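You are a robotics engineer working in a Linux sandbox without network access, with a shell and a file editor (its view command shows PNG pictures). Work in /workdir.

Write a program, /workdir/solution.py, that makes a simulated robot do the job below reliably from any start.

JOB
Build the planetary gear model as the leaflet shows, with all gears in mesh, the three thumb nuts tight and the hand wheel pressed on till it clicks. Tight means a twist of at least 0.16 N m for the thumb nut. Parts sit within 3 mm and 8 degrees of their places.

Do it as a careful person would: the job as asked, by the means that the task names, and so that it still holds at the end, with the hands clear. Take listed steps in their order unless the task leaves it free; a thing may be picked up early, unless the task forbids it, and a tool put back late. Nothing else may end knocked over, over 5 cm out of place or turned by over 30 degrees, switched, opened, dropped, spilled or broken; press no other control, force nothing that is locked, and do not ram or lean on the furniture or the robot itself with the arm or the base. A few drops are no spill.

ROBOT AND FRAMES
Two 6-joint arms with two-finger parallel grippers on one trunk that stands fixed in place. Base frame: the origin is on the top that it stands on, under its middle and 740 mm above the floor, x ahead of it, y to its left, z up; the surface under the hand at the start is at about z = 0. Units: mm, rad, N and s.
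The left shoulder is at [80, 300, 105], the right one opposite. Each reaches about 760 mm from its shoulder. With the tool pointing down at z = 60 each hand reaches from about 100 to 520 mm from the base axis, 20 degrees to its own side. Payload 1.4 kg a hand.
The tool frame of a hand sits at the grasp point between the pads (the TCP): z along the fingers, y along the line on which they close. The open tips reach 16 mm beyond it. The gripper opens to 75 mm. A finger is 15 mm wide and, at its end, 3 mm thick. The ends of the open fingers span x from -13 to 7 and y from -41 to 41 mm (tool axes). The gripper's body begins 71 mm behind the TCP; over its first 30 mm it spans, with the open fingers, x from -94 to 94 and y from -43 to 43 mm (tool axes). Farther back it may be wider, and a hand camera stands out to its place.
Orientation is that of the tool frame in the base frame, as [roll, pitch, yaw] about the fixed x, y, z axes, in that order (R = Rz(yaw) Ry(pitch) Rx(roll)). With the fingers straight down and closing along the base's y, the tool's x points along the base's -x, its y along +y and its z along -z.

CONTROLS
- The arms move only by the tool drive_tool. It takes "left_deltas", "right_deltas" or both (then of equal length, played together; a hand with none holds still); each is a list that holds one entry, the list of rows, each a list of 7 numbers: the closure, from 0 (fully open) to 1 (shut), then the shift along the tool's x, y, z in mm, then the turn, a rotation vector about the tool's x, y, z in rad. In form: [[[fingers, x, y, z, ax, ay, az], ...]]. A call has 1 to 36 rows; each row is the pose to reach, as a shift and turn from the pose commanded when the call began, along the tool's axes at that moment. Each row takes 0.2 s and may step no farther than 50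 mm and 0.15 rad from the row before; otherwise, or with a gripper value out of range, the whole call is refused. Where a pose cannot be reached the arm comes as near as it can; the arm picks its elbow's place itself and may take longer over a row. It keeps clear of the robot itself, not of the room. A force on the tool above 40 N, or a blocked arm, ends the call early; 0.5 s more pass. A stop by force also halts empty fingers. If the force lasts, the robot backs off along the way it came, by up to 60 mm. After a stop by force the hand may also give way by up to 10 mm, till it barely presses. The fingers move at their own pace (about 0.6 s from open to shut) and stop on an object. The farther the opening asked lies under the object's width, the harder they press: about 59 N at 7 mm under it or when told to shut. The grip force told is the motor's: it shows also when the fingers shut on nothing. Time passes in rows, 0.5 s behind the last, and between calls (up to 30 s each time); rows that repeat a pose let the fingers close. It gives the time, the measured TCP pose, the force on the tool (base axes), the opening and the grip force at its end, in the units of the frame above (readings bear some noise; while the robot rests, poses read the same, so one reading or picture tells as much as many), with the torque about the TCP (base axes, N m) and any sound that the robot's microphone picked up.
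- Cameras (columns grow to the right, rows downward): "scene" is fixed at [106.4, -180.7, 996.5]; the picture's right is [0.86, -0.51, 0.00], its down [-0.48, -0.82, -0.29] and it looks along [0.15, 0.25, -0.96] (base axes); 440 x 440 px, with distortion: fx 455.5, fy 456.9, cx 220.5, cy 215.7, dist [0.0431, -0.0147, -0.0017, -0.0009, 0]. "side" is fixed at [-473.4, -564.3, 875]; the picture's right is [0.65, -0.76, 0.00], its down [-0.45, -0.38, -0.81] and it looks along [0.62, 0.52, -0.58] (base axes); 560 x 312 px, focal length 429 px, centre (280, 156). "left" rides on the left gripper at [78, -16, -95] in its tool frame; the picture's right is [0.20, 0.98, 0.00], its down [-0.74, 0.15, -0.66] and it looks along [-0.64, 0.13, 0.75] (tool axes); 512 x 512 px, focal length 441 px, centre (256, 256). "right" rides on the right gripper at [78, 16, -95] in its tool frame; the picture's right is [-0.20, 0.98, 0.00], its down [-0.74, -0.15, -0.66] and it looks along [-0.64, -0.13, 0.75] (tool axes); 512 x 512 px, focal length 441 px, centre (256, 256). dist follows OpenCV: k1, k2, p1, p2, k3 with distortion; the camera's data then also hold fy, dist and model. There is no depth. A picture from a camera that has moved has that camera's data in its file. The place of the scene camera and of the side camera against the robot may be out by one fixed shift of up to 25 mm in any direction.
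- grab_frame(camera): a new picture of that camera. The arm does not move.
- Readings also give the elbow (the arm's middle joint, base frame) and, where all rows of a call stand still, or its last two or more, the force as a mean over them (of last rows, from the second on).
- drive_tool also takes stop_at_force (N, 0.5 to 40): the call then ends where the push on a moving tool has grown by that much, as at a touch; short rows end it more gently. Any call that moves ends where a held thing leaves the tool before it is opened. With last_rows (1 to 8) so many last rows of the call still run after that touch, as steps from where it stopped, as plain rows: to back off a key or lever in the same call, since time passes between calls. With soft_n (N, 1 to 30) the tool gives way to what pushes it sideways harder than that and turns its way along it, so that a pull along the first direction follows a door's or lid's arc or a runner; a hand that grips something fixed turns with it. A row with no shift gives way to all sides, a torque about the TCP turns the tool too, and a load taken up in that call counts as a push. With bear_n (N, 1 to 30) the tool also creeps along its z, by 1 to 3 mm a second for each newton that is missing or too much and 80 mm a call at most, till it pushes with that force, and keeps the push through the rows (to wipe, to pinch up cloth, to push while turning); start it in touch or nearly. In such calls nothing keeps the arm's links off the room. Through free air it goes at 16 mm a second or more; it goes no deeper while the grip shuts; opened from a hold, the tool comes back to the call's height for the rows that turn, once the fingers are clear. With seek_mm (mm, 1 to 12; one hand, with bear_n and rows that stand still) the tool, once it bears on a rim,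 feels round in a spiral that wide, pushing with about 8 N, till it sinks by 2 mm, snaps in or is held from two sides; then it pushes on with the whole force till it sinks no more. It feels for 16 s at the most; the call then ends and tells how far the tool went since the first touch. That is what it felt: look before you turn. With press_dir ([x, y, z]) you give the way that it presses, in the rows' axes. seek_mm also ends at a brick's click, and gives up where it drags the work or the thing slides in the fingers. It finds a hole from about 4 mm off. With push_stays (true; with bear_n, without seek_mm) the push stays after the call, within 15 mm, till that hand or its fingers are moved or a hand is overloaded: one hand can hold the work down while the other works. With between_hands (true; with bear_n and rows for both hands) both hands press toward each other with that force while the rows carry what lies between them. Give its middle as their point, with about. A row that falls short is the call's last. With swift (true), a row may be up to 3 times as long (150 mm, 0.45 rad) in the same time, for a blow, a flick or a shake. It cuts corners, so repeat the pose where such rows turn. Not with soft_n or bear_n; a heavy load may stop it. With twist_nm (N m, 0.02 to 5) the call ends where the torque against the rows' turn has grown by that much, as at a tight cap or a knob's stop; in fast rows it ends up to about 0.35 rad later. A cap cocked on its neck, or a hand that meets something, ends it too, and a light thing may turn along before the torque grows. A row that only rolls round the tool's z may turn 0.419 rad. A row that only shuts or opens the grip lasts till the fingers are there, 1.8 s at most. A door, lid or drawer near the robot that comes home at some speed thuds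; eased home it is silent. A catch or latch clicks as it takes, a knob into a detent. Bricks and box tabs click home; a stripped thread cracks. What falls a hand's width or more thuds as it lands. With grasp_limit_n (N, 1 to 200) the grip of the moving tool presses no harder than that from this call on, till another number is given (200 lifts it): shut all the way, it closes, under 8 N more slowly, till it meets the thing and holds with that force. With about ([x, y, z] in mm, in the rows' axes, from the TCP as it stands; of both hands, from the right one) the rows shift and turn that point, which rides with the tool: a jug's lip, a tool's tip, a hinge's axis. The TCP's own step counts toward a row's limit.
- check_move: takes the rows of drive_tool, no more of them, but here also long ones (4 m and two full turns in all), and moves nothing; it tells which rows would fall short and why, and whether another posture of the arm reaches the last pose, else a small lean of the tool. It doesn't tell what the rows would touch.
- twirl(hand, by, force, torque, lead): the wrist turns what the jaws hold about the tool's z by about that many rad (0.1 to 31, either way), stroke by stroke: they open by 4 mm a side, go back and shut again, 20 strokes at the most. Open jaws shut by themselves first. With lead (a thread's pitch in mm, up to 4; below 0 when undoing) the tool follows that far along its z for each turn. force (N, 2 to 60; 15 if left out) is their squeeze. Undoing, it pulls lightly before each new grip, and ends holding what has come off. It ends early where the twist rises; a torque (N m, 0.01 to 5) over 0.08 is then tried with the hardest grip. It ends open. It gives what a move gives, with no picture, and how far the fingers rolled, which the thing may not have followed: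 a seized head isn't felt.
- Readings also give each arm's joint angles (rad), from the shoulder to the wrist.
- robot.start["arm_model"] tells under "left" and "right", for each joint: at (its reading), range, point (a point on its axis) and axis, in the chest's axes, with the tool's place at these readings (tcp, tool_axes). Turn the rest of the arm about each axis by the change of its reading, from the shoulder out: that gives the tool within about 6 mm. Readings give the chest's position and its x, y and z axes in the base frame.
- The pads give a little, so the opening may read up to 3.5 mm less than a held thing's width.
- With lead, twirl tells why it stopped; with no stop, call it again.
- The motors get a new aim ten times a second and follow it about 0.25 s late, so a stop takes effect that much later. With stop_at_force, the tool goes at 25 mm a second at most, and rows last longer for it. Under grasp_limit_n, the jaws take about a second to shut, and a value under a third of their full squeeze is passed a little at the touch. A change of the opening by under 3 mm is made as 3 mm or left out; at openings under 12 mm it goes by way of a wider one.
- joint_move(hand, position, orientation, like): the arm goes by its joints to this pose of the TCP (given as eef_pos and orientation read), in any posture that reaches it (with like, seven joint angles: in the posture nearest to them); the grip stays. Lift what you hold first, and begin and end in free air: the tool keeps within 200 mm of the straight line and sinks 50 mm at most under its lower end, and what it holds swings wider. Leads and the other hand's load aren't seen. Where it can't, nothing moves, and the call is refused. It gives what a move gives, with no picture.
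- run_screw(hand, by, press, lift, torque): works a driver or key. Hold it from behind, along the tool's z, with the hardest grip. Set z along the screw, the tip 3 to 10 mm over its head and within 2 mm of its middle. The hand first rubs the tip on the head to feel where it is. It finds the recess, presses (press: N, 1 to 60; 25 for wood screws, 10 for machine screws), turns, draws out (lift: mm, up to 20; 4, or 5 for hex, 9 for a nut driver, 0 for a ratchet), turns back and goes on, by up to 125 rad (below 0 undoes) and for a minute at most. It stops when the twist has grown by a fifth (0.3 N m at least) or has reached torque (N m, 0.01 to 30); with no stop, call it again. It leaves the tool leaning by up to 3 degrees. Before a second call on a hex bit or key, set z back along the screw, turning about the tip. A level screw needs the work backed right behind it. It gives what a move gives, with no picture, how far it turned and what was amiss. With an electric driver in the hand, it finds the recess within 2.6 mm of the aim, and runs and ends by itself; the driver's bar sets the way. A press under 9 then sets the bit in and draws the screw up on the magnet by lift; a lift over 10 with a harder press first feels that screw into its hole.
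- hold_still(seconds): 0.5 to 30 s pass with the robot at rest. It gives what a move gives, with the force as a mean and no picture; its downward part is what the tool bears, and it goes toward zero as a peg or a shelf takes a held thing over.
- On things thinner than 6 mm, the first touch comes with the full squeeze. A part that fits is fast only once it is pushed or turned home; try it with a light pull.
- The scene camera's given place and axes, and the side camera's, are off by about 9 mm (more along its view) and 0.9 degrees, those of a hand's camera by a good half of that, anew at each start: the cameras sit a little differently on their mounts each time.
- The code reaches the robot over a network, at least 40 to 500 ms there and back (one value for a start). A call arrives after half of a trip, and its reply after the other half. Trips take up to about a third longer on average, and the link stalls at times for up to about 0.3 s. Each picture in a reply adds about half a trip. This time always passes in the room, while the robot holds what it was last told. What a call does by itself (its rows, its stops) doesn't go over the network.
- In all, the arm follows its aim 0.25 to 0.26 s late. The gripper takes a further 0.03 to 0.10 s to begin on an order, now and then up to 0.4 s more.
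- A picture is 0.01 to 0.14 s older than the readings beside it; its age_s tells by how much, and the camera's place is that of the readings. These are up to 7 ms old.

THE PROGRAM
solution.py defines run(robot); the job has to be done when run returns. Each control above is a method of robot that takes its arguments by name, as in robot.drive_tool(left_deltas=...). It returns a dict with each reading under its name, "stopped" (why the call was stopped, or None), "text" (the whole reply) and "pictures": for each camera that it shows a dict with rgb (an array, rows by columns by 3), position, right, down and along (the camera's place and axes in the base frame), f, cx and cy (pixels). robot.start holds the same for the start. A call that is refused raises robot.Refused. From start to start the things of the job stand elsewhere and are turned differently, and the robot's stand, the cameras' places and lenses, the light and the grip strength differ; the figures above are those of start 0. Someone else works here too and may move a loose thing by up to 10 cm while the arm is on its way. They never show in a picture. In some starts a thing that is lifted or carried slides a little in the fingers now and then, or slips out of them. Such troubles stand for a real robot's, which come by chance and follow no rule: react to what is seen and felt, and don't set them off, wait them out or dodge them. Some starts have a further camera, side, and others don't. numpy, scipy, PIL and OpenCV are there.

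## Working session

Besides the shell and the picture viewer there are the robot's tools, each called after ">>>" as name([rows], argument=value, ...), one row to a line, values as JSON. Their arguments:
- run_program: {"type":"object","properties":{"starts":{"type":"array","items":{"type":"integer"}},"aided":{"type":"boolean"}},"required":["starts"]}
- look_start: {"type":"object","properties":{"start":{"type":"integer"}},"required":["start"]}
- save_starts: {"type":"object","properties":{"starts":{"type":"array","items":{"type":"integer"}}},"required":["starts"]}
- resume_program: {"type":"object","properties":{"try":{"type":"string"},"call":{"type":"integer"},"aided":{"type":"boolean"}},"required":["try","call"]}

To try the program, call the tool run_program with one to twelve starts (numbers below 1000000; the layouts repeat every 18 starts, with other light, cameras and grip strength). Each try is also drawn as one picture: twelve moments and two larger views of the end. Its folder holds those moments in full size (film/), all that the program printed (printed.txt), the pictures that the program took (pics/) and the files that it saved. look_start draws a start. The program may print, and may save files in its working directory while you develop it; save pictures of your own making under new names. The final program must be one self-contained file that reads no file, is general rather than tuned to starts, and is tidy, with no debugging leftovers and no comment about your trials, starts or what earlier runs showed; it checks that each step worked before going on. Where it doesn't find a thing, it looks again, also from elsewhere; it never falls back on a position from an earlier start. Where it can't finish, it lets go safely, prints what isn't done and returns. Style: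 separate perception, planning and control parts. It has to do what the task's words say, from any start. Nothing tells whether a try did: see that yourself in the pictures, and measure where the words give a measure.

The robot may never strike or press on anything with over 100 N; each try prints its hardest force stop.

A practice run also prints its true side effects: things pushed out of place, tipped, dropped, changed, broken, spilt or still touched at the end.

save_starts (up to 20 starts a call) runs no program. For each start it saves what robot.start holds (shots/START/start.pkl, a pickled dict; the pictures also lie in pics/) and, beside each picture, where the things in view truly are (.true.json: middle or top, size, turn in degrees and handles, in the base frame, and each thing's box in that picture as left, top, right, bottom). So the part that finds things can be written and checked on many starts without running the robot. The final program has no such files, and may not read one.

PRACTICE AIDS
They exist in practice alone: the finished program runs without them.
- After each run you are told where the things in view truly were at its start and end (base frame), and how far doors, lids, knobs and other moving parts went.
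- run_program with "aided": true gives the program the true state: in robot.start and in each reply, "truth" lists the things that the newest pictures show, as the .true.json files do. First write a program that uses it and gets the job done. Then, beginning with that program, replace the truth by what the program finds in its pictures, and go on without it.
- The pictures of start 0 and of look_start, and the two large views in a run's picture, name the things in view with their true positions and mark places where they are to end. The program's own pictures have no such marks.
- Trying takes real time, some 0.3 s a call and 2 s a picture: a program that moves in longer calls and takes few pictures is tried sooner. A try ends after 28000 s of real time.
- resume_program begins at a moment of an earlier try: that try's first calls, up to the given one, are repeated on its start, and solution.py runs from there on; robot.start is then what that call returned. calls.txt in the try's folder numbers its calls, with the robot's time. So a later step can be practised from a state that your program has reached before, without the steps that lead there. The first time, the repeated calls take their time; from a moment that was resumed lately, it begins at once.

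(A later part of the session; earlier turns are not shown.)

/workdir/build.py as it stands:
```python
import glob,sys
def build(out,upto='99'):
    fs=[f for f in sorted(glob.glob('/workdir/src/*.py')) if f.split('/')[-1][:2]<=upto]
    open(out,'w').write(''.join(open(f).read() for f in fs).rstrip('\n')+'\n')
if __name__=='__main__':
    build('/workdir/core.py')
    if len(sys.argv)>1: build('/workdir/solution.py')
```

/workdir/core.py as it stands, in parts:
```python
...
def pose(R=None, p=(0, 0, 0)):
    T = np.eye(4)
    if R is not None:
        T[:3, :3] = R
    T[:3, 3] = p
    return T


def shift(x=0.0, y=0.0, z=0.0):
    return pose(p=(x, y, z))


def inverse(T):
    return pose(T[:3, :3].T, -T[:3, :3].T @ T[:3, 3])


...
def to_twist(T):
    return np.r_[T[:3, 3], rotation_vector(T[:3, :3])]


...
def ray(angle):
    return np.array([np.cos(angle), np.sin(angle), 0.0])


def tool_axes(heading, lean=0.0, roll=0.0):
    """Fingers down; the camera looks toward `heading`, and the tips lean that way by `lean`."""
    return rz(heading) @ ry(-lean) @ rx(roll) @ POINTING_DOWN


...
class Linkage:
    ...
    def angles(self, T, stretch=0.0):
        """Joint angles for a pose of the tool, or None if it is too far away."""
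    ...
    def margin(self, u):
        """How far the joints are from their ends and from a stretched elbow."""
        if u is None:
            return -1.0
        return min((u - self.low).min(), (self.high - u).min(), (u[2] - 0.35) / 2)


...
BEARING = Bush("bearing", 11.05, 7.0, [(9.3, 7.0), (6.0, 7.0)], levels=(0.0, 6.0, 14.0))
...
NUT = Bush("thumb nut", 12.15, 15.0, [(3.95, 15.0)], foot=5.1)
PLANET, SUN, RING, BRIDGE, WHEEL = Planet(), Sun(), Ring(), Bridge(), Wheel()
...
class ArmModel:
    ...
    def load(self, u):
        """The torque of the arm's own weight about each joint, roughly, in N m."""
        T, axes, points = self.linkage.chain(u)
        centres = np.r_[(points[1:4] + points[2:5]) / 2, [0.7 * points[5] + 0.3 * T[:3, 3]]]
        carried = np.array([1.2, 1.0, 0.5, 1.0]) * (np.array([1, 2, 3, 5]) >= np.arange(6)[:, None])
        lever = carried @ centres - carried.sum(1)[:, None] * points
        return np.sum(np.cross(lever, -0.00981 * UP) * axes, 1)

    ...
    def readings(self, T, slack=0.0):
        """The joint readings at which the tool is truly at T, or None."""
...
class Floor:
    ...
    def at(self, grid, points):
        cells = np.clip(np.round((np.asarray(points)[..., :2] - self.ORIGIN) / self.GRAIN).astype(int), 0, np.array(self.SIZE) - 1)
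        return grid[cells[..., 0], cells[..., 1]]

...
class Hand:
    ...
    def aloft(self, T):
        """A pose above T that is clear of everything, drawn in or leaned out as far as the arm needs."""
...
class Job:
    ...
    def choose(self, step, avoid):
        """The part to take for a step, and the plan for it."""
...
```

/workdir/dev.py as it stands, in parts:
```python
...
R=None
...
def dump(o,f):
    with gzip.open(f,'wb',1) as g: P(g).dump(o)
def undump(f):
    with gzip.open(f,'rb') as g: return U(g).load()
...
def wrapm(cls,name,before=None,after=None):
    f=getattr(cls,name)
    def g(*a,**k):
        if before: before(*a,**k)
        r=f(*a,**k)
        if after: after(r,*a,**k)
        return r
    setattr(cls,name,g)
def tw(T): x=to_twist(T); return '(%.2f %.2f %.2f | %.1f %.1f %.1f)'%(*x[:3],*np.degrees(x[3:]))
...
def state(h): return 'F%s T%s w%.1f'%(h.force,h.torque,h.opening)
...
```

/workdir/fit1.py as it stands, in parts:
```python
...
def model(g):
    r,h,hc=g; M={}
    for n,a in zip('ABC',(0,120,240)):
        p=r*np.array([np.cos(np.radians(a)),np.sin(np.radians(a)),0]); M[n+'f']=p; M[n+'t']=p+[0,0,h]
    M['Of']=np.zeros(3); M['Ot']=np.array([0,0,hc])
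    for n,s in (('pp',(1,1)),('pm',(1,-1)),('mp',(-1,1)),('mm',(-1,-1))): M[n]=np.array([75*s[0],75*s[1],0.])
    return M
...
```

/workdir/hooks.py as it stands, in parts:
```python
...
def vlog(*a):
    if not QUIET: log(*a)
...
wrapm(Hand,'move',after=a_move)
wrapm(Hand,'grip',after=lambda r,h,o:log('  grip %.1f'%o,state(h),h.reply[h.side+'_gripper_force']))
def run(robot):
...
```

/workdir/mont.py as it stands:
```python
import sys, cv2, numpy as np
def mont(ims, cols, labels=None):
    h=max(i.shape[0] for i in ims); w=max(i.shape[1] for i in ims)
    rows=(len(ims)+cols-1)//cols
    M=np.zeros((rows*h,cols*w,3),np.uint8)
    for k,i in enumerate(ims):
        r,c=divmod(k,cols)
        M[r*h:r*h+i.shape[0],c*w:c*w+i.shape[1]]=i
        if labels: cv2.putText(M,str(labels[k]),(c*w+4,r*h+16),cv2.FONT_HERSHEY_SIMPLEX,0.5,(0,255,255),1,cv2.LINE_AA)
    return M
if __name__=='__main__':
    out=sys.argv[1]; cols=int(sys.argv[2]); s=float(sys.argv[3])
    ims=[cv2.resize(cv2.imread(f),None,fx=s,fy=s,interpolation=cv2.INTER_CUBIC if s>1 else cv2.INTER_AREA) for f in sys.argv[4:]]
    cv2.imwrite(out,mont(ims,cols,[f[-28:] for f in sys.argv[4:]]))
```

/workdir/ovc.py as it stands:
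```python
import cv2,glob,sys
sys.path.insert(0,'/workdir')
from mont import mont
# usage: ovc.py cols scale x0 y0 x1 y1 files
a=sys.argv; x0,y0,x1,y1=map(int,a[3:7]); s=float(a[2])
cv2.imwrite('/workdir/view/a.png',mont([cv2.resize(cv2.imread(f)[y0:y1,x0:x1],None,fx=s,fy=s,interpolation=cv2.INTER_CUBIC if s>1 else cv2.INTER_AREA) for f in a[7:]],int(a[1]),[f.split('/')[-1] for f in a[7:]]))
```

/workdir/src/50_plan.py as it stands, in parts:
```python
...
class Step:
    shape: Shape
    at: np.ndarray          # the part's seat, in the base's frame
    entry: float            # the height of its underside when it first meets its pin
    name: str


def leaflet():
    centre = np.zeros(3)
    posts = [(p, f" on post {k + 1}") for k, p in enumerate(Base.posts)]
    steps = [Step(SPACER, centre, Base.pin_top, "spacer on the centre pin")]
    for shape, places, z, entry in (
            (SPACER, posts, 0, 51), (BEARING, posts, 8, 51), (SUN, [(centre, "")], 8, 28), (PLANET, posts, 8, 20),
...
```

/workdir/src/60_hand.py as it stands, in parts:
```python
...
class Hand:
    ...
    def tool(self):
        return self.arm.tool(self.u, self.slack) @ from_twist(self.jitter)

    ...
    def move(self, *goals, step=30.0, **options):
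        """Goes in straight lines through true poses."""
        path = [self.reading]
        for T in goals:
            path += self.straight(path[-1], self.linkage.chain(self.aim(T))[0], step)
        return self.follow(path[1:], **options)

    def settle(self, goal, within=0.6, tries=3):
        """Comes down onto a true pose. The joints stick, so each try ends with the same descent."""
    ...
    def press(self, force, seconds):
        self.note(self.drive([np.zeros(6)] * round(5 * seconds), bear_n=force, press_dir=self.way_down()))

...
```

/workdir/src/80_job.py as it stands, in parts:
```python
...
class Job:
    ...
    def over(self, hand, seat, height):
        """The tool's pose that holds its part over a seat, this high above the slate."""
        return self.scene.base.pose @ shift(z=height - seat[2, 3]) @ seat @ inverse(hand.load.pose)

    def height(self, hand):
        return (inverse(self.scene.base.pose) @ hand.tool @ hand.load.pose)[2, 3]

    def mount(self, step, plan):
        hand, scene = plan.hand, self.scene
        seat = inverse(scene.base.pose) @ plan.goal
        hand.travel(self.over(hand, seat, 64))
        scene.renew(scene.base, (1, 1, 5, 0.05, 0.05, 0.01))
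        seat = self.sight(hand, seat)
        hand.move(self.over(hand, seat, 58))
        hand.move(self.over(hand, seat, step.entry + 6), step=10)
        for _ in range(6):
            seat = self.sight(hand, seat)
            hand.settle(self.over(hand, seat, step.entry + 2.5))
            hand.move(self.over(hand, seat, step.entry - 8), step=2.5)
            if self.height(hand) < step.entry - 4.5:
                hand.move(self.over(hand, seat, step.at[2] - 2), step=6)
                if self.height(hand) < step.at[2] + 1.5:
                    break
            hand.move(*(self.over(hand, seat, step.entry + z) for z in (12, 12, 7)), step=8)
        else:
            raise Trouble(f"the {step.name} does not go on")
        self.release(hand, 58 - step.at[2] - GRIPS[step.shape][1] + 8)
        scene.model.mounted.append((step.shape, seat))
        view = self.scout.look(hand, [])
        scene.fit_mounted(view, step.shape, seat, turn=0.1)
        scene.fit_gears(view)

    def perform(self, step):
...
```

```bash
cd /workdir/runs/015_start5; tail -22 log.txt | cut -c1-250
```

```text
[201]   move [ 0.   0.3 -2.3] F [1.4 2.  0.4] part [36.1  0.3 51.5]
[202]   move [ 0.5 -0.5 -0.7] F [2.3 1.9 1.7] part [36.6 -0.4 52.2]
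[203]   move [0.6 0.8 3.1] F [0.4 1.  0.9] part [36.8  0.8 56.2]
[204] press 12 259.1 (35.92 0.74 45.47 | 0.6 -0.7 45.1) F[-0.6  0.1 13.3] T[-0.01  0.03  0.04] w20.7
[]
[205]   still 260.1 (35.92 0.74 45.47 | 0.6 -0.7 45.1) F[ 0.2  0.1 11.8] T[-0.03 -0.03  0.  ] w20.7
[206] press 30 262.9 (35.53 0.79 19.94 | 0.8 -0.9 45.1) F[-2.2 -2.1 20.3] T[-0.02  0.03 -0.01] w20.7
[]
[207]   still 263.9 (35.53 0.78 19.54 | 0.8 -0.9 45.1) F[-2.  -1.5 20. ] T[-0.05 -0.03  0.04] w20.7
[208] press 30 267.5 (33.93 -0.92 -3.72 | 0.7 -0.6 45.1) F[-2.9 -3.2 27.8] T[-0.07 -0.03  0.02] w20.7
[]
[209]   still 268.6 (33.93 -0.92 -3.72 | 0.7 -0.6 45.1) F[-2.6 -2.3 27.6] T[-0.05 -0.02 -0.01] w20.7
[210] press 30 271.2 (33.53 -0.96 -6.37 | 0.7 -0.7 45.2) F[-2.7 -2.9 29.4] T[-0.02 -0.05 -0.03] w20.7
[]
[211]   still 272.2 (33.53 -0.96 -6.37 | 0.7 -0.7 45.2) F[-2.6 -3.4 29.7] T[-0.01 -0.05  0.02] w20.7
[212] look right jit (0.00 0.00 0.00 | 0.0 0.0 0.0) 
[212]  held 0.54 seen 0.27 (1.38 -0.01 1.34 | 0.0 1.6 0.0) part in base (35.32 -1.09 -4.72 | 0.5 0.8 45.1)
[213]   grip 30.0 F[-0.4 -0.2  0.2] T[ 0.04  0.   -0.01] w29.8 0.0
[213] open 274.9 (37.47 1.91 5.61 | 1.2 -0.5 45.2) F[-0.4 -0.2  0.2] T[ 0.04  0.   -0.01] w29.8
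[214]   move [  2.    1.8 -27.9] F [-1.3 -1.6 -0.1]
[215] look right jit (-0.05 0.10 -0.02 | 0.0 -0.0 0.0) base:0.54
[215]  mounted bearing 0.69 seen 0.84 (0.27 0.02 -0.18 | 0.4 -0.4 -0.0) yaw 45.0
```

```bash
cd /workdir/runs/015_start5; python3 ../../ovc.py 2 0.8 100 300 900 1024 $(ls ov/* | tail -3); grep -n "2[01][0-9] " calls.txt | tail -3
```

```text
213:213 274.9 s drive_tool
214:214 275.9 s drive_tool
215:215 276.0 s grab_frame
```

View /workdir/view/a.png

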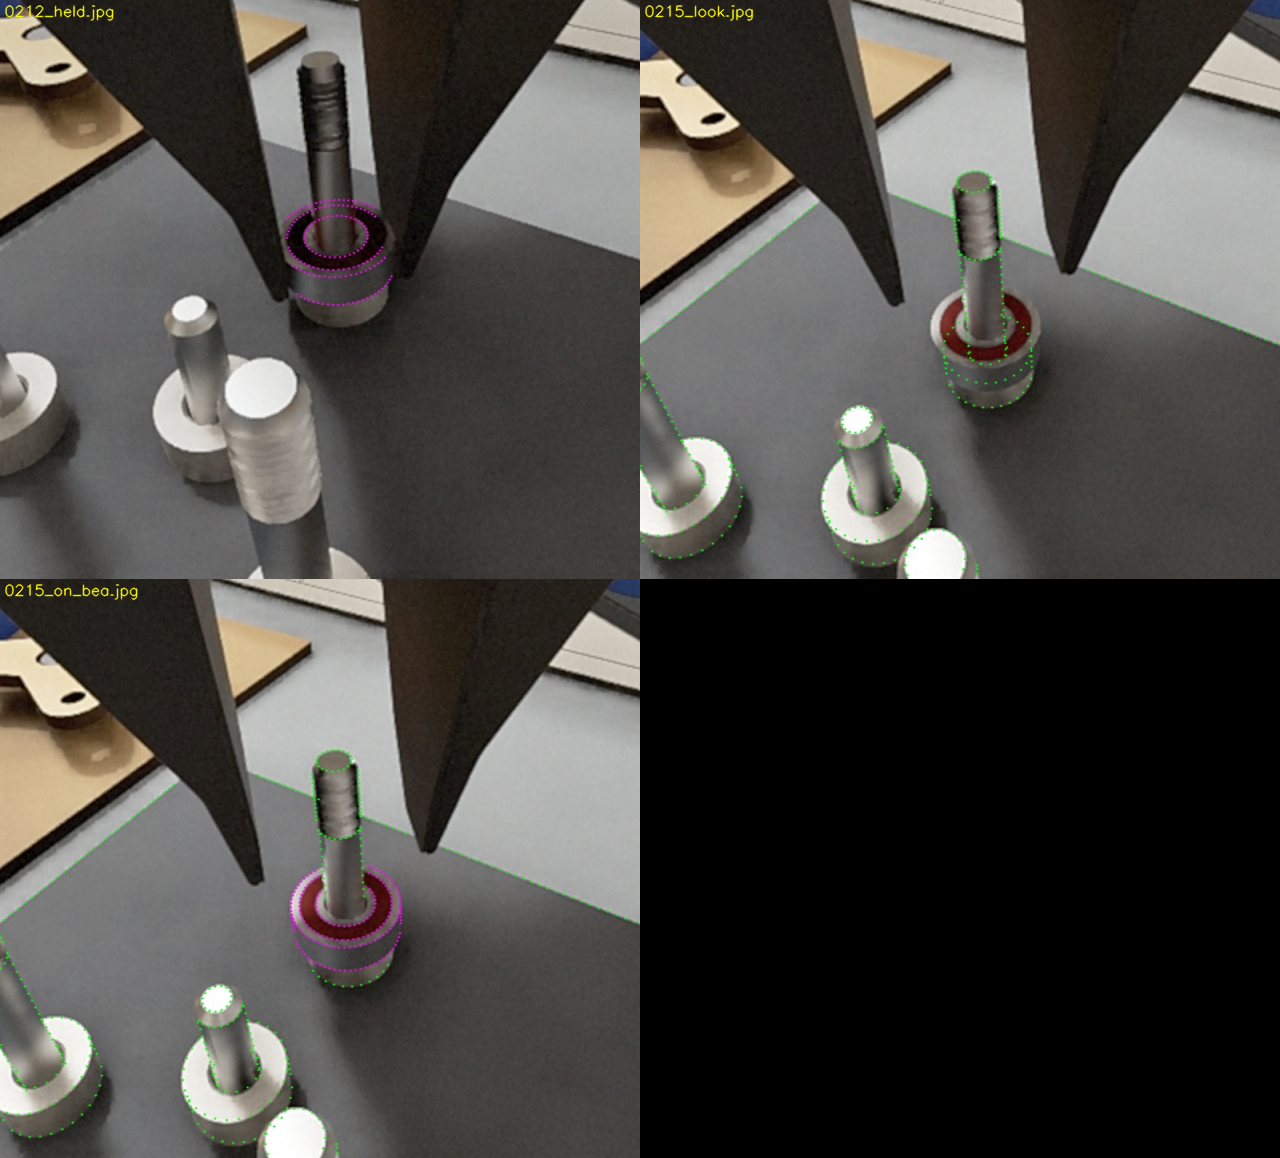

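```bash
cd /workdir; python3 - <<'E'
s=open('src/80_job.py').read()
a=s.index("            hand.move(self.over(hand, seat, step.entry - 8)"); b=s.index("            hand.move(*(self.over(hand, seat, step.entry + z)")
s=s[:a]+'''            if self.push_home(hand, step):
                break
'''+s[b:]
s=s.replace('''    def mount(self''','''    def push_home(self, hand, step):
        """Pushes the part in the hand down for as long as it goes. Tells whether it has reached its seat."""
        for _ in range(4):
            before = self.height(hand)
            hand.press(step.force, 1.5 + (before - step.at[2]) / 14)
            if step.force > 10:
                hand.press(3, 1.6)
            if self.height(hand) < step.at[2] + 1.5:
                return True
            if self.height(hand) > before - 7:
                break
        return False

    def mount(self''')
s=s.replace("hand.settle(self.over(hand, seat, step.entry + 2.5))","hand.settle(self.over(hand, seat, step.entry + 3.5))")
s=s.replace("""        hand.move(self.over(hand, seat, 58))
        hand.move(self.over(hand, seat, step.entry + 6), step=10)
""","""        hand.move(self.over(hand, seat, 59), self.over(hand, seat, step.entry + 8), step=8)
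""").replace("self.over(hand, seat, 64)","self.over(hand, seat, 65)").replace("for z in (12, 12, 7)","for z in (16, 16, 12, 9)")
open('src/80_job.py','w').write(s)
s=open('src/50_plan.py').read()
s=s.replace("""    name: str

""","""    name: str

    @property
    def force(self):
        \"\"\"How hard to push the part home; bearings and the wheel are push fits.\"\"\"
        return 30.0 if self.shape in (BEARING, WHEEL) else 7.0

""",1)
open('src/50_plan.py','w').write(s)
s=open('src/60_hand.py').read()
s=s.replace("[np.zeros(6)] * round(5 * seconds)","[np.zeros(6)] * min(36, round(5 * seconds))")
open('src/60_hand.py','w').write(s)
s=open('hooks.py').read()
s=s.replace("wrapm(Hand,'grip'","wrapm(Hand,'press',after=lambda r,h,f,t,*a,**k:vlog('  press %d %.1fs'%(f,t),state(h),*([tw(inverse(JOB.scene.base.pose)@h.tool@h.load.pose)] if h.load else [])))\nwrapm(Hand,'grip'")
open('hooks.py','w').write(s)
E
python3 build.py; cat > exp.py <<'E'
from dev import *
def run(job):
    job.steps=leaflet()[len(job.scene.model.mounted):]
    while job.steps[0].shape is not NUT:
        job.perform(job.steps[0]); job.steps.pop(0)
    dump(job,'state_%d.gz'%job.hands[0].robot.n)
E
```

```text
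(no output)
```

>>> resume_program(try="013_start5", call=186)

```text
start 5: the program ran to its end; ended at 344 s after 71 calls; force stops 0; side effects: none; picture: runs/016_start5/film.png
truly, at the start (base frame, mm): slate gear base middle [324.0, 37.0, 38.0], turned -90.0 degrees; gear spacer middle [280.0, -105.0, 10.0], turned -90.0 degrees; gear spacer middle [280.0, -165.0, 10.0], turned -90.0 degrees; gear spacer middle [280.0, -225.0, 10.0], turned -90.0 degrees; gear spacer middle [280.0, -285.0, 10.0], turned -90.0 degrees; planet bearing middle [338.0, -105.0, 18.0], turned -90.0 degrees; planet gear middle [292.0, 393.0, 12.0], turned -90.0 degrees; pillar sleeve middle [396.0, -105.0, 15.0], turned -90.0 degrees; planet bearing middle [338.0, -165.0, 18.0], turned -90.0 degrees; planet gear middle [292.0, 321.0, 12.0], turned -90.0 degrees; pillar sleeve middle [396.0, -165.0, 15.0], turned -90.0 degrees; planet bearing middle [338.0, -225.0, 18.0], turned -90.0 degrees; planet gear middle [292.0, 249.0, 12.0], turned -90.0 degrees; pillar sleeve middle [396.0, -225.0, 15.0], turned -90.0 degrees; sun gear middle [151.0, 302.0, 23.0], turned 6.0 degrees; ring gear middle [420.0, 343.0, 16.0], turned -90.0 degrees
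truly, at the end (base frame, mm): slate gear base middle [324.0, 37.0, 38.0], turned -90.0 degrees; gear spacer middle [305.0, 68.0, 29.0], turned 0.0 degrees; gear spacer middle [306.0, 6.0, 29.0], turned -166.0 degrees; gear spacer middle [360.0, 37.0, 29.0], turned -62.0 degrees; gear spacer middle [323.0, 37.0, 29.0], turned -32.0 degrees; planet bearing middle [306.0, 6.0, 37.0], turned -46.0 degrees; planet gear middle [292.0, 393.0, 12.0], turned -90.0 degrees; pillar sleeve middle [396.0, -105.0, 15.0], turned -90.0 degrees; planet bearing middle [306.0, 69.0, 36.0], turned -61.0 degrees; planet gear middle [292.0, 321.0, 12.0], turned -90.0 degrees; pillar sleeve middle [396.0, -165.0, 15.0], turned -90.0 degrees; planet bearing middle [360.0, 38.0, 36.0], turned -45.0 degrees; planet gear middle [292.0, 249.0, 12.0], turned -90.0 degrees; pillar sleeve middle [396.0, -225.0, 15.0], turned -90.0 degrees; sun gear middle [151.0, 302.0, 23.0], turned 6.0 degrees; ring gear middle [420.0, 343.0, 16.0], turned -90.0 degrees
[186] resumed /workdir/runs/013_start5/state_186.gz
Traceback (most recent call last):
  File "/workdir/hooks.py", line 35, in run
    with open('log.txt','w') as f, contextlib.redirect_stdout(f): exp.run(JOB)
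                                                                  ~~~~~~~^^^^^
  File "/workdir/exp.py", line 5, in run
    job.perform(job.steps[0]); job.steps.pop(0)
    ~~~~~~~~~~~^^^^^^^^^^^^^^
  File "/workdir/dev.py", line 42, in g
    r=f(*a,**k)
  File "/workdir/core.py", line 1741, in perform
    self.take(plan, thing)
    ~~~~~~~~~^^^^^^^^^^^^^
  File "/workdir/dev.py", line 42, in g
    r=f(*a,**k)
  File "/workdir/core.py", line 1652, in take
    hand.travel(shift(z=45) @ thing.pose @ plan.grasp)
    ~~~~~~~~~~~^^^^^^^^^^^^^^^^^^^^^^^^^^^^^^^^^^^^^^^
  File "/workdir/core.py", line 1517, in travel
    raise Trouble(f"the {self.side} hand was stopped on its way: {self.stopped}")
core.Trouble: the left hand was stopped on its way: None
```

```bash
cd /workdir/runs/016_start5; grep -v "  move\|look" log.txt | cut -c1-150 | tail -100
```

```text
[186] ===== bearing on post 1 t=0
[186] take right bearing(342,-234,14.0 t0|0.92/7) cost 2.0  tilt 0.20
[191]   grip 32.0 F[-0.8 -0.4  1. ] T[ 0.02  0.01 -0.01] w31.9 0.0
[195]   grip 12.0 F[-0.7 -0.4  0.4] T[-0.02 -0.07 -0.02] w20.7 51.4
[198]  held 0.77 seen 0.72 (0.11 -0.03 -0.34 | -0.2 0.1 0.0) part in base (37.00 -0.26 68.85 | -0.3 -0.4 44.7)
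[200]  held 0.74 seen 0.72 (0.05 -0.01 -0.32 | -0.1 0.1 -0.0) part in base (34.41 -2.13 56.01 | -0.3 0.7 45.2)
[202]   press 30 4.8s F[-1.7 -2.7 26.5] T[0.   0.02 0.03] w20.7 (34.21 -0.59 -0.38 | 0.4 -0.5 45.2)
[203]   press 3 1.6s F[-2.  -2.1  4.2] T[-0.04  0.02 -0.04] w20.7 (35.88 1.03 4.89 | 0.2 -0.3 45.2)
[204]   grip 28.7 F[-1.4 -1.  -0.8] T[-0.02  0.03  0.01] w28.9 0.0
[206]  mounted bearing 0.77 seen 0.84 (0.02 -0.00 0.16 | 0.0 -0.5 0.0) yaw 45.0
[206] ===== bearing on post 2 t=264
[206] take right bearing(343,-174,14.1 t0|1.26/10) cost 2.0  tilt 0.20
[211]   grip 32.0 F[-1.   0.  -0.3] T[-0.03 -0.01  0.  ] w32.1 0.1
[215]   grip 12.0 F[-1.7 -0.7  1.4] T[-0.04  0.02  0.02] w20.7 50.9
[218]  held 0.76 seen 0.73 (0.50 0.29 0.48 | -0.2 -0.1 -0.0) part in base (-15.67 33.37 68.76 | 0.2 -0.4 30.2)
[220]  held 0.71 seen 0.73 (0.44 0.26 0.52 | -0.2 -0.1 0.0) part in base (-19.19 28.40 56.09 | -0.6 0.3 30.1)
[224]   press 30 4.9s F[-1.3 -2.4 27.5] T[ 0.02  0.01 -0.01] w20.7 (-20.67 30.29 -1.19 | 0.4 -0.2 30.0)
[225]   press 3 1.6s F[-0.9 -1.8  5. ] T[ 0.05 -0.05  0.01] w20.7 (-18.99 32.29 5.68 | 0.5 -0.3 30.0)
[226]   grip 28.7 F[-2.1 -2.2 -0.7] T[0.   0.   0.01] w28.9 0.0
[228]  mounted bearing 0.73 seen 0.84 (-0.07 -0.02 0.38 | 0.2 -0.5 -0.0) yaw 30.0
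[228] ===== bearing on post 3 t=296
[228] take right bearing(344,-114,14.0 t0|1.92/14) cost 1.5  tilt 0.00
[233]   grip 32.0 F[-1.  -0.6 -0.3] T[-0.02 -0.02  0.03] w31.9 0.1
[236]   grip 12.0 F[-1.2 -0.6  1.1] T[ 0.02  0.01 -0.01] w20.7 52.3
[239]  held 0.50 seen 0.71 (1.03 1.71 0.35 | -0.5 0.2 0.0) part in base (-18.36 -27.56 67.17 | -0.5 -0.3 44.7)
[241]  held 0.48 seen 0.71 (0.89 1.44 0.79 | -0.7 0.2 -0.0) part in base (-17.31 -33.94 58.03 | -0.5 0.3 45.2)
[244]   press 30 4.9s F[-3.1  2.4 27.2] T[0.02 0.07 0.02] w20.7 (-18.87 -32.84 30.91 | -0.3 -1.2 45.4)
[245]   press 3 1.6s F[-2.2 -1.4  4.1] T[ 0.04 -0.02 -0.03] w20.7 (-17.99 -30.63 39.16 | 0.0 -0.8 45.3)
[246]   press 30 3.7s F[-2.5  2.4 21. ] T[ 0.02 -0.01  0.  ] w20.7 (-17.80 -31.34 17.26 | 0.0 -1.4 45.3)
[247]   press 3 1.6s F[-2.5 -1.2  3.7] T[-0.02 -0.07  0.02] w20.7 (-18.03 -30.75 19.55 | 0.0 -0.8 45.2)
[248]   press 30 2.3s F[-2.5  3.1 23.9] T[-0.01  0.08  0.03] w20.7 (-19.03 -32.53 -3.57 | -0.4 -1.1 45.3)
[249]   press 3 1.6s F[-1.5 -0.9  3.2] T[-0.02 -0.04  0.06] w20.7 (-18.22 -30.60 -0.04 | 0.0 -0.9 45.2)
[250]   grip 28.7 F[0.1 0.6 0.3] T[-0.04  0.   -0.02] w28.9 0.1
[252]  mounted bearing 0.72 seen 0.84 (0.08 -0.22 0.56 | 1.2 -1.1 0.0) yaw 45.0
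[252] ===== sun gear t=336
[252] take left sun gea(165,297,0.0 t0|0.09/1) cost 4.5  tilt 0.20
[255] !! drive_tool None ['left hand out of reach, approached as far as the arm can']
[256] !! drive_tool None ['left hand out of reach, approached as far as the arm can']
[257] !! drive_tool None ['left hand out of reach, approached as far as the arm can']
```

```bash
cd /workdir/runs/016_start5; awk '/bearing on post 3/{p=1} p' log.txt | cut -c1-150 | head -22; python3 ../../ovc.py 4 1 370 480 690 900 ov/0230* ov/0232* ov/0239* ov/0241* ov/0218* ov/0252_on*; cat > ../../d1.py <<'E'
from dev import *
import dev
job=undump(sys.argv[1]); step=job.steps[0]
plan,thing=job.choose(step,[]); h=plan.hand; K=h.linkage
print(np.degrees(K.low),np.degrees(K.high))
g=shift(z=45)@thing.pose@plan.grasp
for n,T in(('here',h.tool),('rise',h.aloft(h.tool)),('over',h.aloft(g)),('goal',g),('grasp',thing.pose@plan.grasp)): u=h.arm.readings(T); print(n,T[:3,3],np.degrees(u),K.margin(u))
E
cd ../..; python3 d1.py runs/016_start5/state_252.gz
```

```text
[228] ===== bearing on post 3 t=296
[228] take right bearing(344,-114,14.0 t0|1.92/14) cost 1.5  tilt 0.00
[230] look right jit (0.37 -0.14 0.11 | -0.0 0.0 0.1) slee:0.81 slee:0.59 bear:0.75
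[231]   move [1.2 1.  1.9] F [ 0.5 -1.1  1.6]
[232] look right jit (-0.38 0.15 -0.46 | -0.0 -0.0 0.0) bear:0.67
[233]   grip 32.0 F[-1.  -0.6 -0.3] T[-0.02 -0.02  0.03] w31.9 0.1
[234]   move [ 0.1 -0.1  0.4] F [-0.3  0.2  1. ]
[235]   move [ 0.4 -0.1  0.5] F [ 0.   0.3 -0.1]
[236]   grip 12.0 F[-1.2 -0.6  1.1] T[ 0.02  0.01 -0.01] w20.7 52.3
[237]   move [ 0.7  0.5 -1.7] F [-0.5  0.5 -0.4] part [  13.  -144.4   26.2]
[239] look right jit (-0.07 -0.02 0.25 | -0.0 -0.0 0.0) base:0.61
[239]  held 0.50 seen 0.71 (1.03 1.71 0.35 | -0.5 0.2 0.0) part in base (-18.36 -27.56 67.17 | -0.5 -0.3 44.7)
[240]   move [ 0.1 -1.5 -1. ] F [1.7 2.4 0. ] part [-18.  -32.8  58. ]
[241] look right jit (-0.08 -0.03 0.60 | -0.0 0.0 -0.0) base:0.63
[241]  held 0.48 seen 0.71 (0.89 1.44 0.79 | -0.7 0.2 -0.0) part in base (-17.31 -33.94 58.03 | -0.5 0.3 45.2)
[242]   move [ 0.7 -0.2 -0.1] F [ 2.4  2.  -1. ] part [-17.3 -31.4  54.4]
[243]   move [-0.   0.3  1.1] F [0.1 0.6 0.7] part [-17.8 -30.9  55.5]
[244]   press 30 4.9s F[-3.1  2.4 27.2] T[0.02 0.07 0.02] w20.7 (-18.87 -32.84 30.91 | -0.3 -1.2 45.4)
[245]   press 3 1.6s F[-2.2 -1.4  4.1] T[ 0.04 -0.02 -0.03] w20.7 (-17.99 -30.63 39.16 | 0.0 -0.8 45.3)
[246]   press 30 3.7s F[-2.5  2.4 21. ] T[ 0.02 -0.01  0.  ] w20.7 (-17.80 -31.34 17.26 | 0.0 -1.4 45.3)
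[247]   press 3 1.6s F[-2.5 -1.2  3.7] T[-0.02 -0.07  0.02] w20.7 (-18.03 -30.75 19.55 | 0.0 -0.8 45.2)
[248]   press 30 2.3s F[-2.5  3.1 23.9] T[-0.01  0.08  0.03] w20.7 (-19.03 -32.53 -3.57 | -0.4 -1.1 45.3)
[-173.   -177.99  -11.78 -164.23  -87.99 -117.99] [148.    28.01 161.22  11.77  88.01 118.01]
here [221.8  306.08 138.13] [   3.67 -101.77   99.08    8.89    1.09   -0.77] 0.050273657510443326
rise [221.8  306.08 138.13] [   3.67 -101.77   99.08    8.89    1.09   -0.77] 0.050273657510443326
over [161.89 297.13 109.1 ] [   1.28 -127.39  119.11    2.85    1.89    4.16] 0.1555976803782014
goal [161.89 297.13  83.69] [   1.22 -128.23  125.25   -2.44    1.9     4.21] 0.2480393017097242
grasp [161.89 297.13  38.69] [   1.12 -128.18  135.52  -12.76    1.92    4.32] 0.4280360993094717
```

View /workdir/view/a.png

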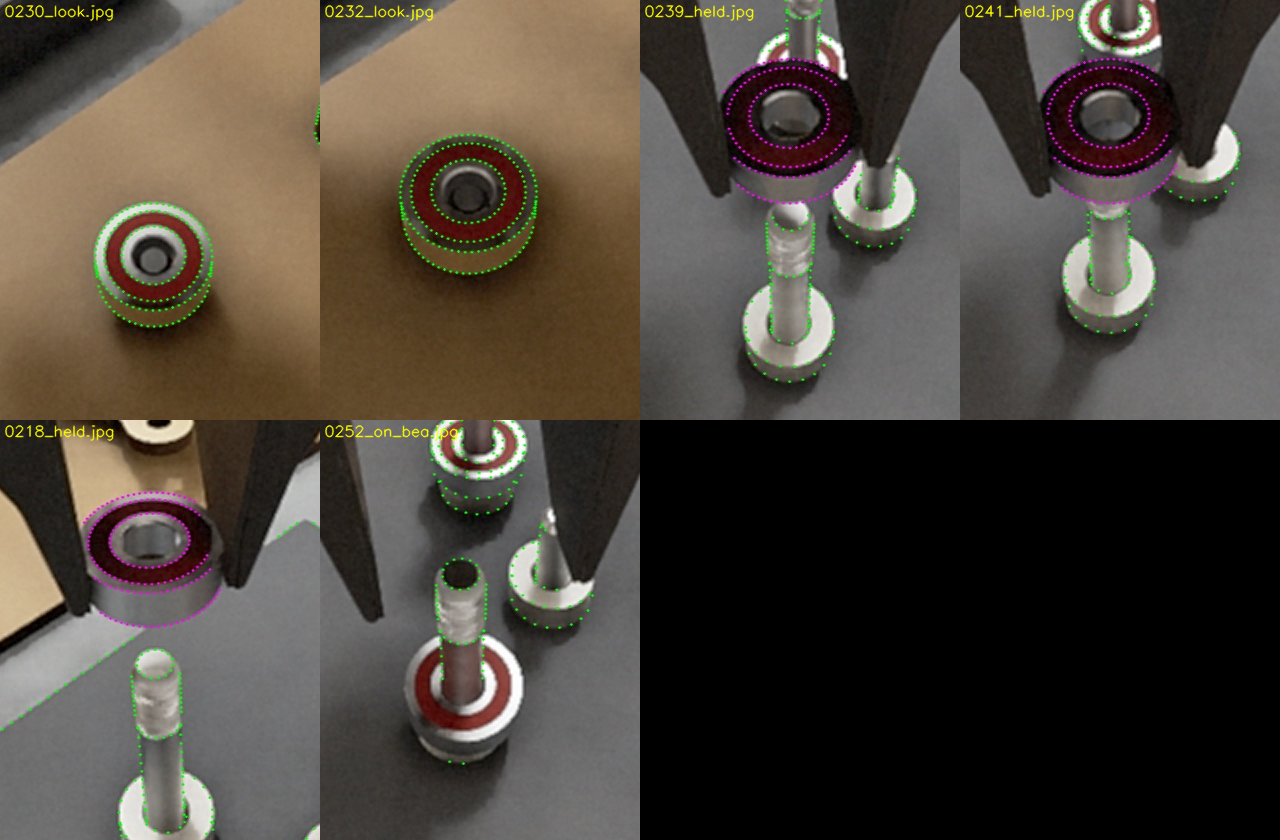

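View /workdir/runs/016_start5/film.png

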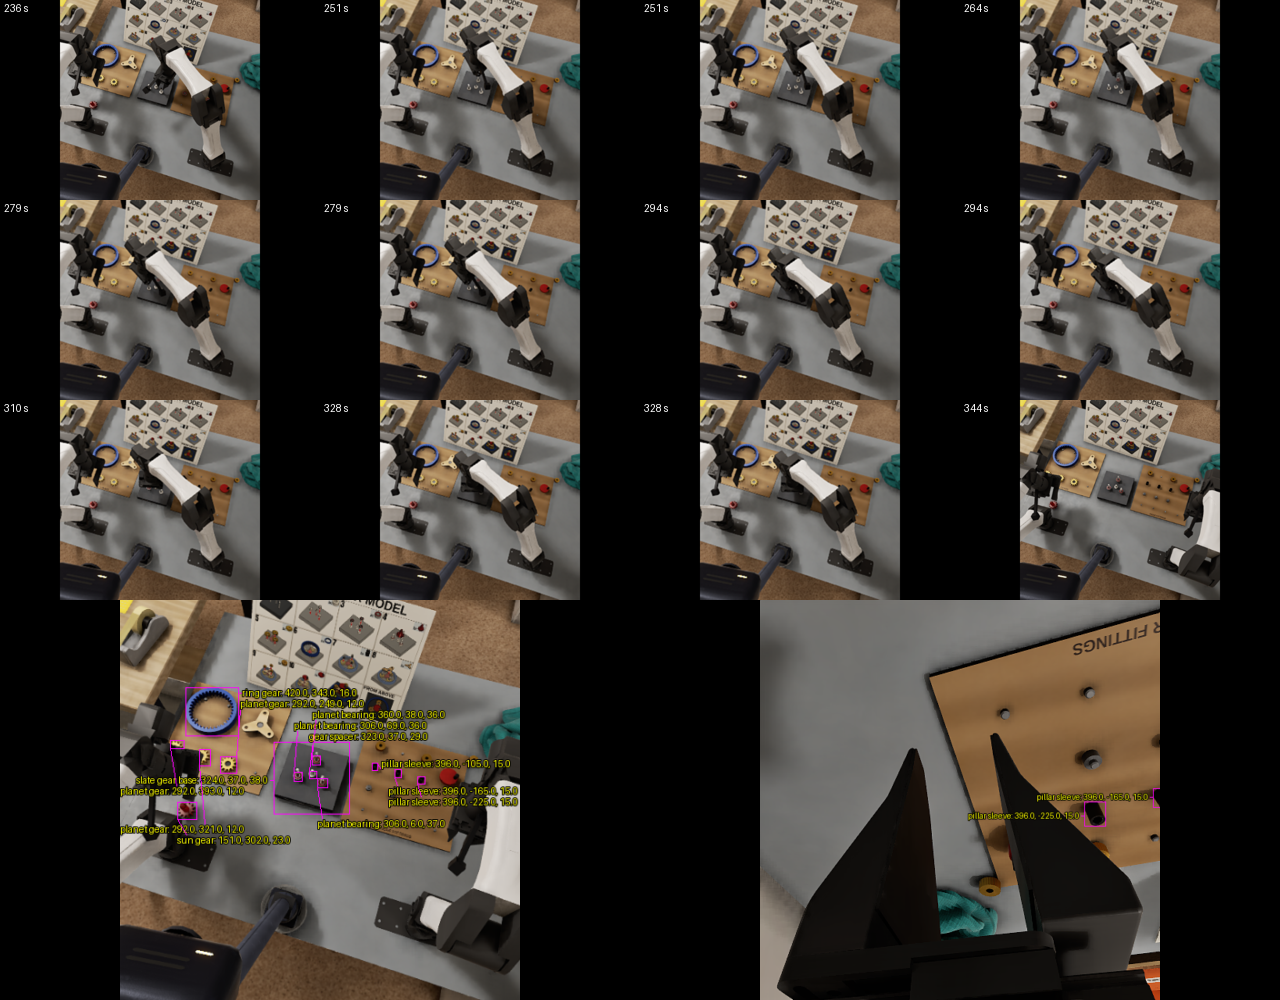

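```bash
cd /workdir; echo /workdir/runs/016_start5/state_252.gz > resume.txt; cat > exp.py <<'E'
from dev import *
import dev
def run(job):
    h=job.hands[0]; K=h.linkage; out=[]; n=0
    def ok(T):
        nonlocal n
        r=dev.R.check_move(left_deltas=[[[0.0,*map(float,to_twist(inverse(h.reading)@T))]]])
        if n<2 or n%150==0: print(r)
        n+=1
        return r
    for z in(25,75,125):
      for lean in(-.4,-.2,0,.2):
        for turn in(0,.8,1.5,1.95,-1.5):
            for r in (160,140,120,100,80,60):
                T=pose(tool_axes(turn,lean),(60+r,300,z)); u=K.angles(T)
                if K.margin(u)<0: out.append((z,lean,turn,r,None)); continue
                t=ok(T)['text']; out.append((z,lean,turn,r,t))
    pickle.dump(out,open('/workdir/chk.pkl','wb'))
E
python3 - <<'E'
import cv2,numpy as np
ims=[cv2.resize((255*(cv2.imread(f'/workdir/runs/016_start5/pics/{n}_right.png')[::-1,::-1][255:355,210:320]/255.)**.5).astype(np.uint8),None,fx=5,fy=5,interpolation=cv2.INTER_CUBIC) for n in('239','218')]
cv2.imwrite('/workdir/view/a.png',np.hstack(ims))
E
ls runs/016_start5/pics | head -20 | tr '\n' ' '
```

```text
218_right.json 218_right.png 220_right.json 220_right.png 222_right.json 222_right.png 231_right.json 231_right.png 233_right.json 233_right.png 239_right.json 239_right.png 242_right.json 242_right.png 244_right.json 244_right.png 253_right.json 253_right.png 255_right.json 255_right.png 
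```

>>> resume_program(try="016_start5", call=252)

```text
start 5: the program ran to its end; ended at 372 s after 308 calls; force stops 0; side effects: none; picture: runs/017_start5/film.png
truly, at the start (base frame, mm): slate gear base middle [324.0, 37.0, 38.0], turned -90.0 degrees; gear spacer middle [280.0, -105.0, 10.0], turned -90.0 degrees; gear spacer middle [280.0, -165.0, 10.0], turned -90.0 degrees; gear spacer middle [280.0, -225.0, 10.0], turned -90.0 degrees; gear spacer middle [280.0, -285.0, 10.0], turned -90.0 degrees; planet bearing middle [338.0, -105.0, 18.0], turned -90.0 degrees; planet gear middle [292.0, 393.0, 12.0], turned -90.0 degrees; pillar sleeve middle [396.0, -105.0, 15.0], turned -90.0 degrees; planet bearing middle [338.0, -165.0, 18.0], turned -90.0 degrees; planet gear middle [292.0, 321.0, 12.0], turned -90.0 degrees; pillar sleeve middle [396.0, -165.0, 15.0], turned -90.0 degrees; planet bearing middle [338.0, -225.0, 18.0], turned -90.0 degrees; planet gear middle [292.0, 249.0, 12.0], turned -90.0 degrees; pillar sleeve middle [396.0, -225.0, 15.0], turned -90.0 degrees; sun gear middle [151.0, 302.0, 23.0], turned 6.0 degrees; ring gear middle [420.0, 343.0, 16.0], turned -90.0 degrees
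truly, at the end (base frame, mm): slate gear base middle [324.0, 37.0, 38.0], turned -90.0 degrees; gear spacer middle [305.0, 68.0, 29.0], turned 0.0 degrees; gear spacer middle [306.0, 6.0, 29.0], turned -166.0 degrees; gear spacer middle [360.0, 37.0, 29.0], turned -62.0 degrees; gear spacer middle [323.0, 37.0, 29.0], turned -32.0 degrees; planet bearing middle [306.0, 6.0, 37.0], turned -46.0 degrees; planet gear middle [292.0, 393.0, 12.0], turned -90.0 degrees; pillar sleeve middle [396.0, -105.0, 15.0], turned -90.0 degrees; planet bearing middle [306.0, 69.0, 36.0], turned -61.0 degrees; planet gear middle [292.0, 321.0, 12.0], turned -90.0 degrees; pillar sleeve middle [396.0, -165.0, 15.0], turned -90.0 degrees; planet bearing middle [360.0, 38.0, 36.0], turned -45.0 degrees; planet gear middle [292.0, 249.0, 12.0], turned -90.0 degrees; pillar sleeve middle [396.0, -225.0, 15.0], turned -90.0 degrees; sun gear middle [151.0, 302.0, 23.0], turned 6.0 degrees; ring gear middle [420.0, 343.0, 16.0], turned -90.0 degrees
[252] resumed /workdir/runs/016_start5/state_252.gz
```

```bash
cd /workdir; cut -c1-600 runs/017_start5/log.txt | head
```

```text
{'stopped': None, 'text': 'every row is in reach', 'every row is in reach': '', 'pictures': {}}
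{'stopped': None, 'text': 'every row is in reach', 'every row is in reach': '', 'pictures': {}}
{'stopped': None, 'text': 'every row is in reach', 'every row is in reach': '', 'pictures': {}}
{'stopped': None, 'text': 'every row is in reach', 'every row is in reach': '', 'pictures': {}}
```

```bash
cd /workdir; python3 - <<'E'
import pickle,collections
o=pickle.load(open('chk.pkl','rb'))
D=collections.defaultdict(str)
for z,lean,turn,r,t in o: D[z,lean,turn]+='-' if t is None else '.' if t=='every row is in reach' else 'X'
for z in(25,75,125):
    for lean in(-.4,-.2,0,.2): print(z,lean,'  '.join(D[z,lean,t] for t in(0,.8,1.5,1.95,-1.5)))
print([t for *_,t in o if t and t[0]!='e'][:3])
E
ls runs/016_start5/pics/*png | tail -14 | tr '\n' ' '; python3 ovc.py 2 3 420 500 640 720 runs/016_start5/ov/0239* runs/016_start5/ov/0218*
```

```text
25 -0.4 ...XXX  .....X  ...XXX  ..XXXX  ...XXX
25 -0.2 ..XXXX  ....XX  ..XXXX  ..XXXX  ..XXXX
25 0 .XXXXX  ....XX  ..XXXX  ..XXXX  ..XXXX
25 0.2 XXXXXX  ...XXX  ..XXXX  ..XXXX  ..XXXX
75 -0.4 ....XX  ....XX  ...XXX  ..XXXX  ...XXX
75 -0.2 ....XX  ....XX  ...XXX  ..XXXX  ...XXX
75 0 ..XXXX  ....XX  ...XXX  ..XXXX  ...XXX
75 0.2 .XXXXX  ...XXX  ...XXX  ..XXX-  ...XXX
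125 -0.4 ------  .-----  ...---  ...---  X..---
125 -0.2 ....--  ....--  ....--  ...---  ....--
125 0 .....-  ....X-  ...X--  ...---  ...X--
125 0.2 .....X  ....X-  ...---  ..----  ...---
["left hand would fall short: row 1 (row 1: the arm would meet the robot's body; short by 18.0 mm and 0.035 rad; no clear posture reaches the last pose from here; it does with the tool turned by [-0.175, 0.175, 0.07] rad about the base axes)", "left hand would fall short: row 1 (row 1: the arm would meet the robot's body; short by 42.0 mm and 0.087 rad; no clear posture reaches the last pose from here; it does with the tool turned by [-0.349, 0.367, 0.14] rad about the base axes)", "left hand would fall short: row 1 (row 1: the arm would meet the robot's body; short by 64.0 mm and 0.14 rad; no clear posture reaches the last pose from here; it does with the tool turned by [0.332, 0.367, -0.14] rad about the base axes)"]
runs/016_start5/pics/222_right.png runs/016_start5/pics/231_right.png runs/016_start5/pics/233_right.png runs/016_start5/pics/239_right.png runs/016_start5/pics/242_right.png runs/016_start5/pics/244_right.png runs/016_start5/pics/253_right.png runs/016_start5/pics/255_right.png runs/016_start5/pics/264_right.png runs/016_start5/pics/266_right.png runs/016_start5/pics/268_right.png runs/016_start5/pics/275_right.png runs/016_start5/pics/278_right.png runs/016_start5/pics/290_right.png 
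```

View /workdir/view/a.png

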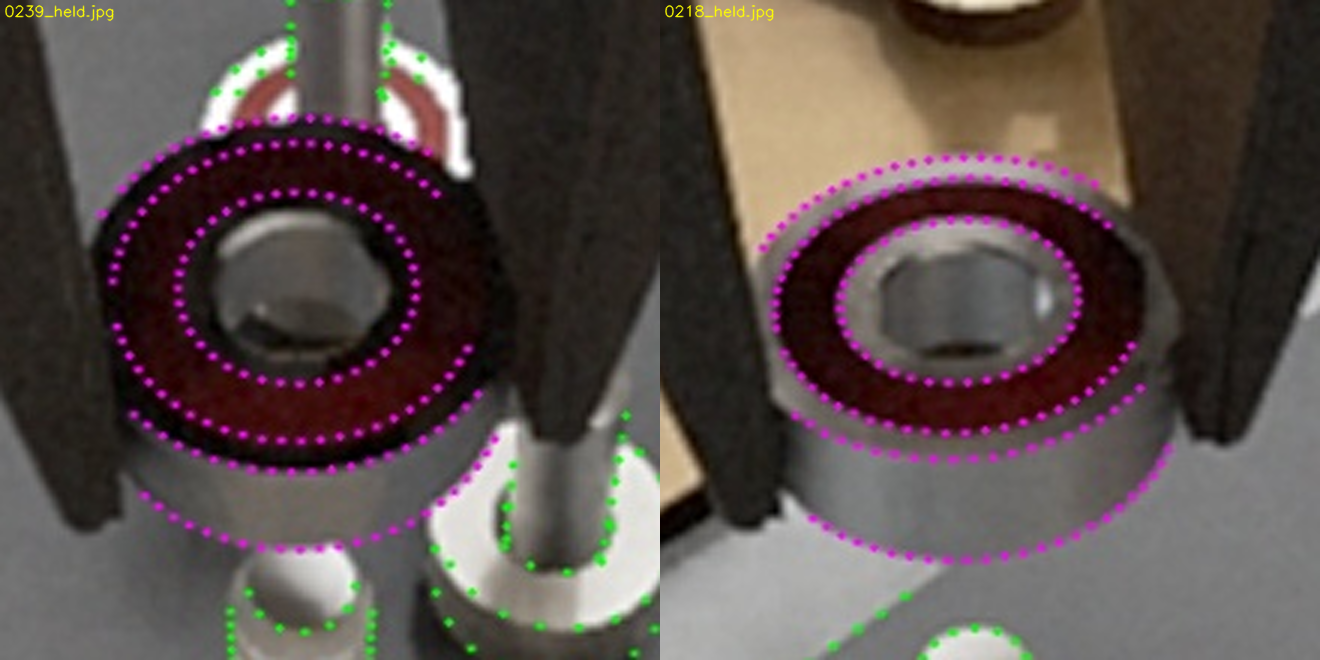

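```bash
cd /workdir; cat > exp.py <<'E'
from dev import *
import dev
def run(job):
    out=[]; rng=np.random.default_rng(1)
    for h in job.hands:
        K=h.linkage; n=0
        while n<650:
            far=n>=500
            a=rng.uniform(-1.2,1.9) if not far else rng.uniform(.7,1.9)
            a*=h.inward; r=rng.uniform(60,180) if not far else rng.uniform(150,360)
            T=pose(tool_axes(a+rng.uniform(-2,2),rng.uniform(-.45,.45)),(*(K.foot+r*ray(a))[:2],rng.uniform(15,135)))
            if K.margin(K.angles(T))<0.02: continue
            n+=1
            try: t=dev.R.check_move(**{h.side+'_deltas':[[[0.5,*map(float,to_twist(inverse(h.reading)@T))]]]})['text']
            except dev.R.Refused as e: t='refused '+str(e)
            out.append((h.side,T,t))
    pickle.dump((out,[h.linkage for h in job.hands]),open('/workdir/chk2.pkl','wb'))
E
```

```text
(no output)
```

>>> resume_program(try="016_start5", call=252)

```text
start 5: the program ran to its end; ended at 486 s after 1300 calls; force stops 0; side effects: none; picture: runs/018_start5/film.png
truly, at the start (base frame, mm): slate gear base middle [324.0, 37.0, 38.0], turned -90.0 degrees; gear spacer middle [280.0, -105.0, 10.0], turned -90.0 degrees; gear spacer middle [280.0, -165.0, 10.0], turned -90.0 degrees; gear spacer middle [280.0, -225.0, 10.0], turned -90.0 degrees; gear spacer middle [280.0, -285.0, 10.0], turned -90.0 degrees; planet bearing middle [338.0, -105.0, 18.0], turned -90.0 degrees; planet gear middle [292.0, 393.0, 12.0], turned -90.0 degrees; pillar sleeve middle [396.0, -105.0, 15.0], turned -90.0 degrees; planet bearing middle [338.0, -165.0, 18.0], turned -90.0 degrees; planet gear middle [292.0, 321.0, 12.0], turned -90.0 degrees; pillar sleeve middle [396.0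, -165.0, 15.0], turned -90.0 degrees; planet bearing middle [338.0, -225.0, 18.0], turned -90.0 degrees; planet gear middle [292.0, 249.0, 12.0], turned -90.0 degrees; pillar sleeve middle [396.0, -225.0, 15.0], turned -90.0 degrees; sun gear middle [151.0, 302.0, 23.0], turned 6.0 degrees; ring gear middle [420.0, 343.0, 16.0], turned -90.0 degrees
truly, at the end (base frame, mm): slate gear base middle [324.0, 37.0, 38.0], turned -90.0 degrees; gear spacer middle [305.0, 68.0, 29.0], turned 0.0 degrees; gear spacer middle [306.0, 6.0, 29.0], turned -166.0 degrees; gear spacer middle [360.0, 37.0, 29.0], turned -62.0 degrees; gear spacer middle [323.0, 37.0, 29.0], turned -32.0 degrees; planet bearing middle [306.0, 6.0, 37.0], turned -46.0 degrees; planet gear middle [292.0, 393.0, 12.0], turned -90.0 degrees; pillar sleeve middle [396.0, -105.0, 15.0], turned -90.0 degrees; planet bearing middle [306.0, 69.0, 36.0], turned -61.0 degrees; planet gear middle [292.0, 321.0, 12.0], turned -90.0 degrees; pillar sleeve middle [396.0, -165.0, 15.0], turned -90.0 degrees; planet bearing middle [360.0, 38.0, 36.0], turned -45.0 degrees; planet gear middle [292.0, 249.0, 12.0], turned -90.0 degrees; pillar sleeve middle [396.0, -225.0, 15.0], turned -90.0 degrees; sun gear middle [151.0, 302.0, 23.0], turned 6.0 degrees; ring gear middle [420.0, 343.0, 16.0], turned -90.0 degrees
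[252] resumed /workdir/runs/016_start5/state_252.gz
```

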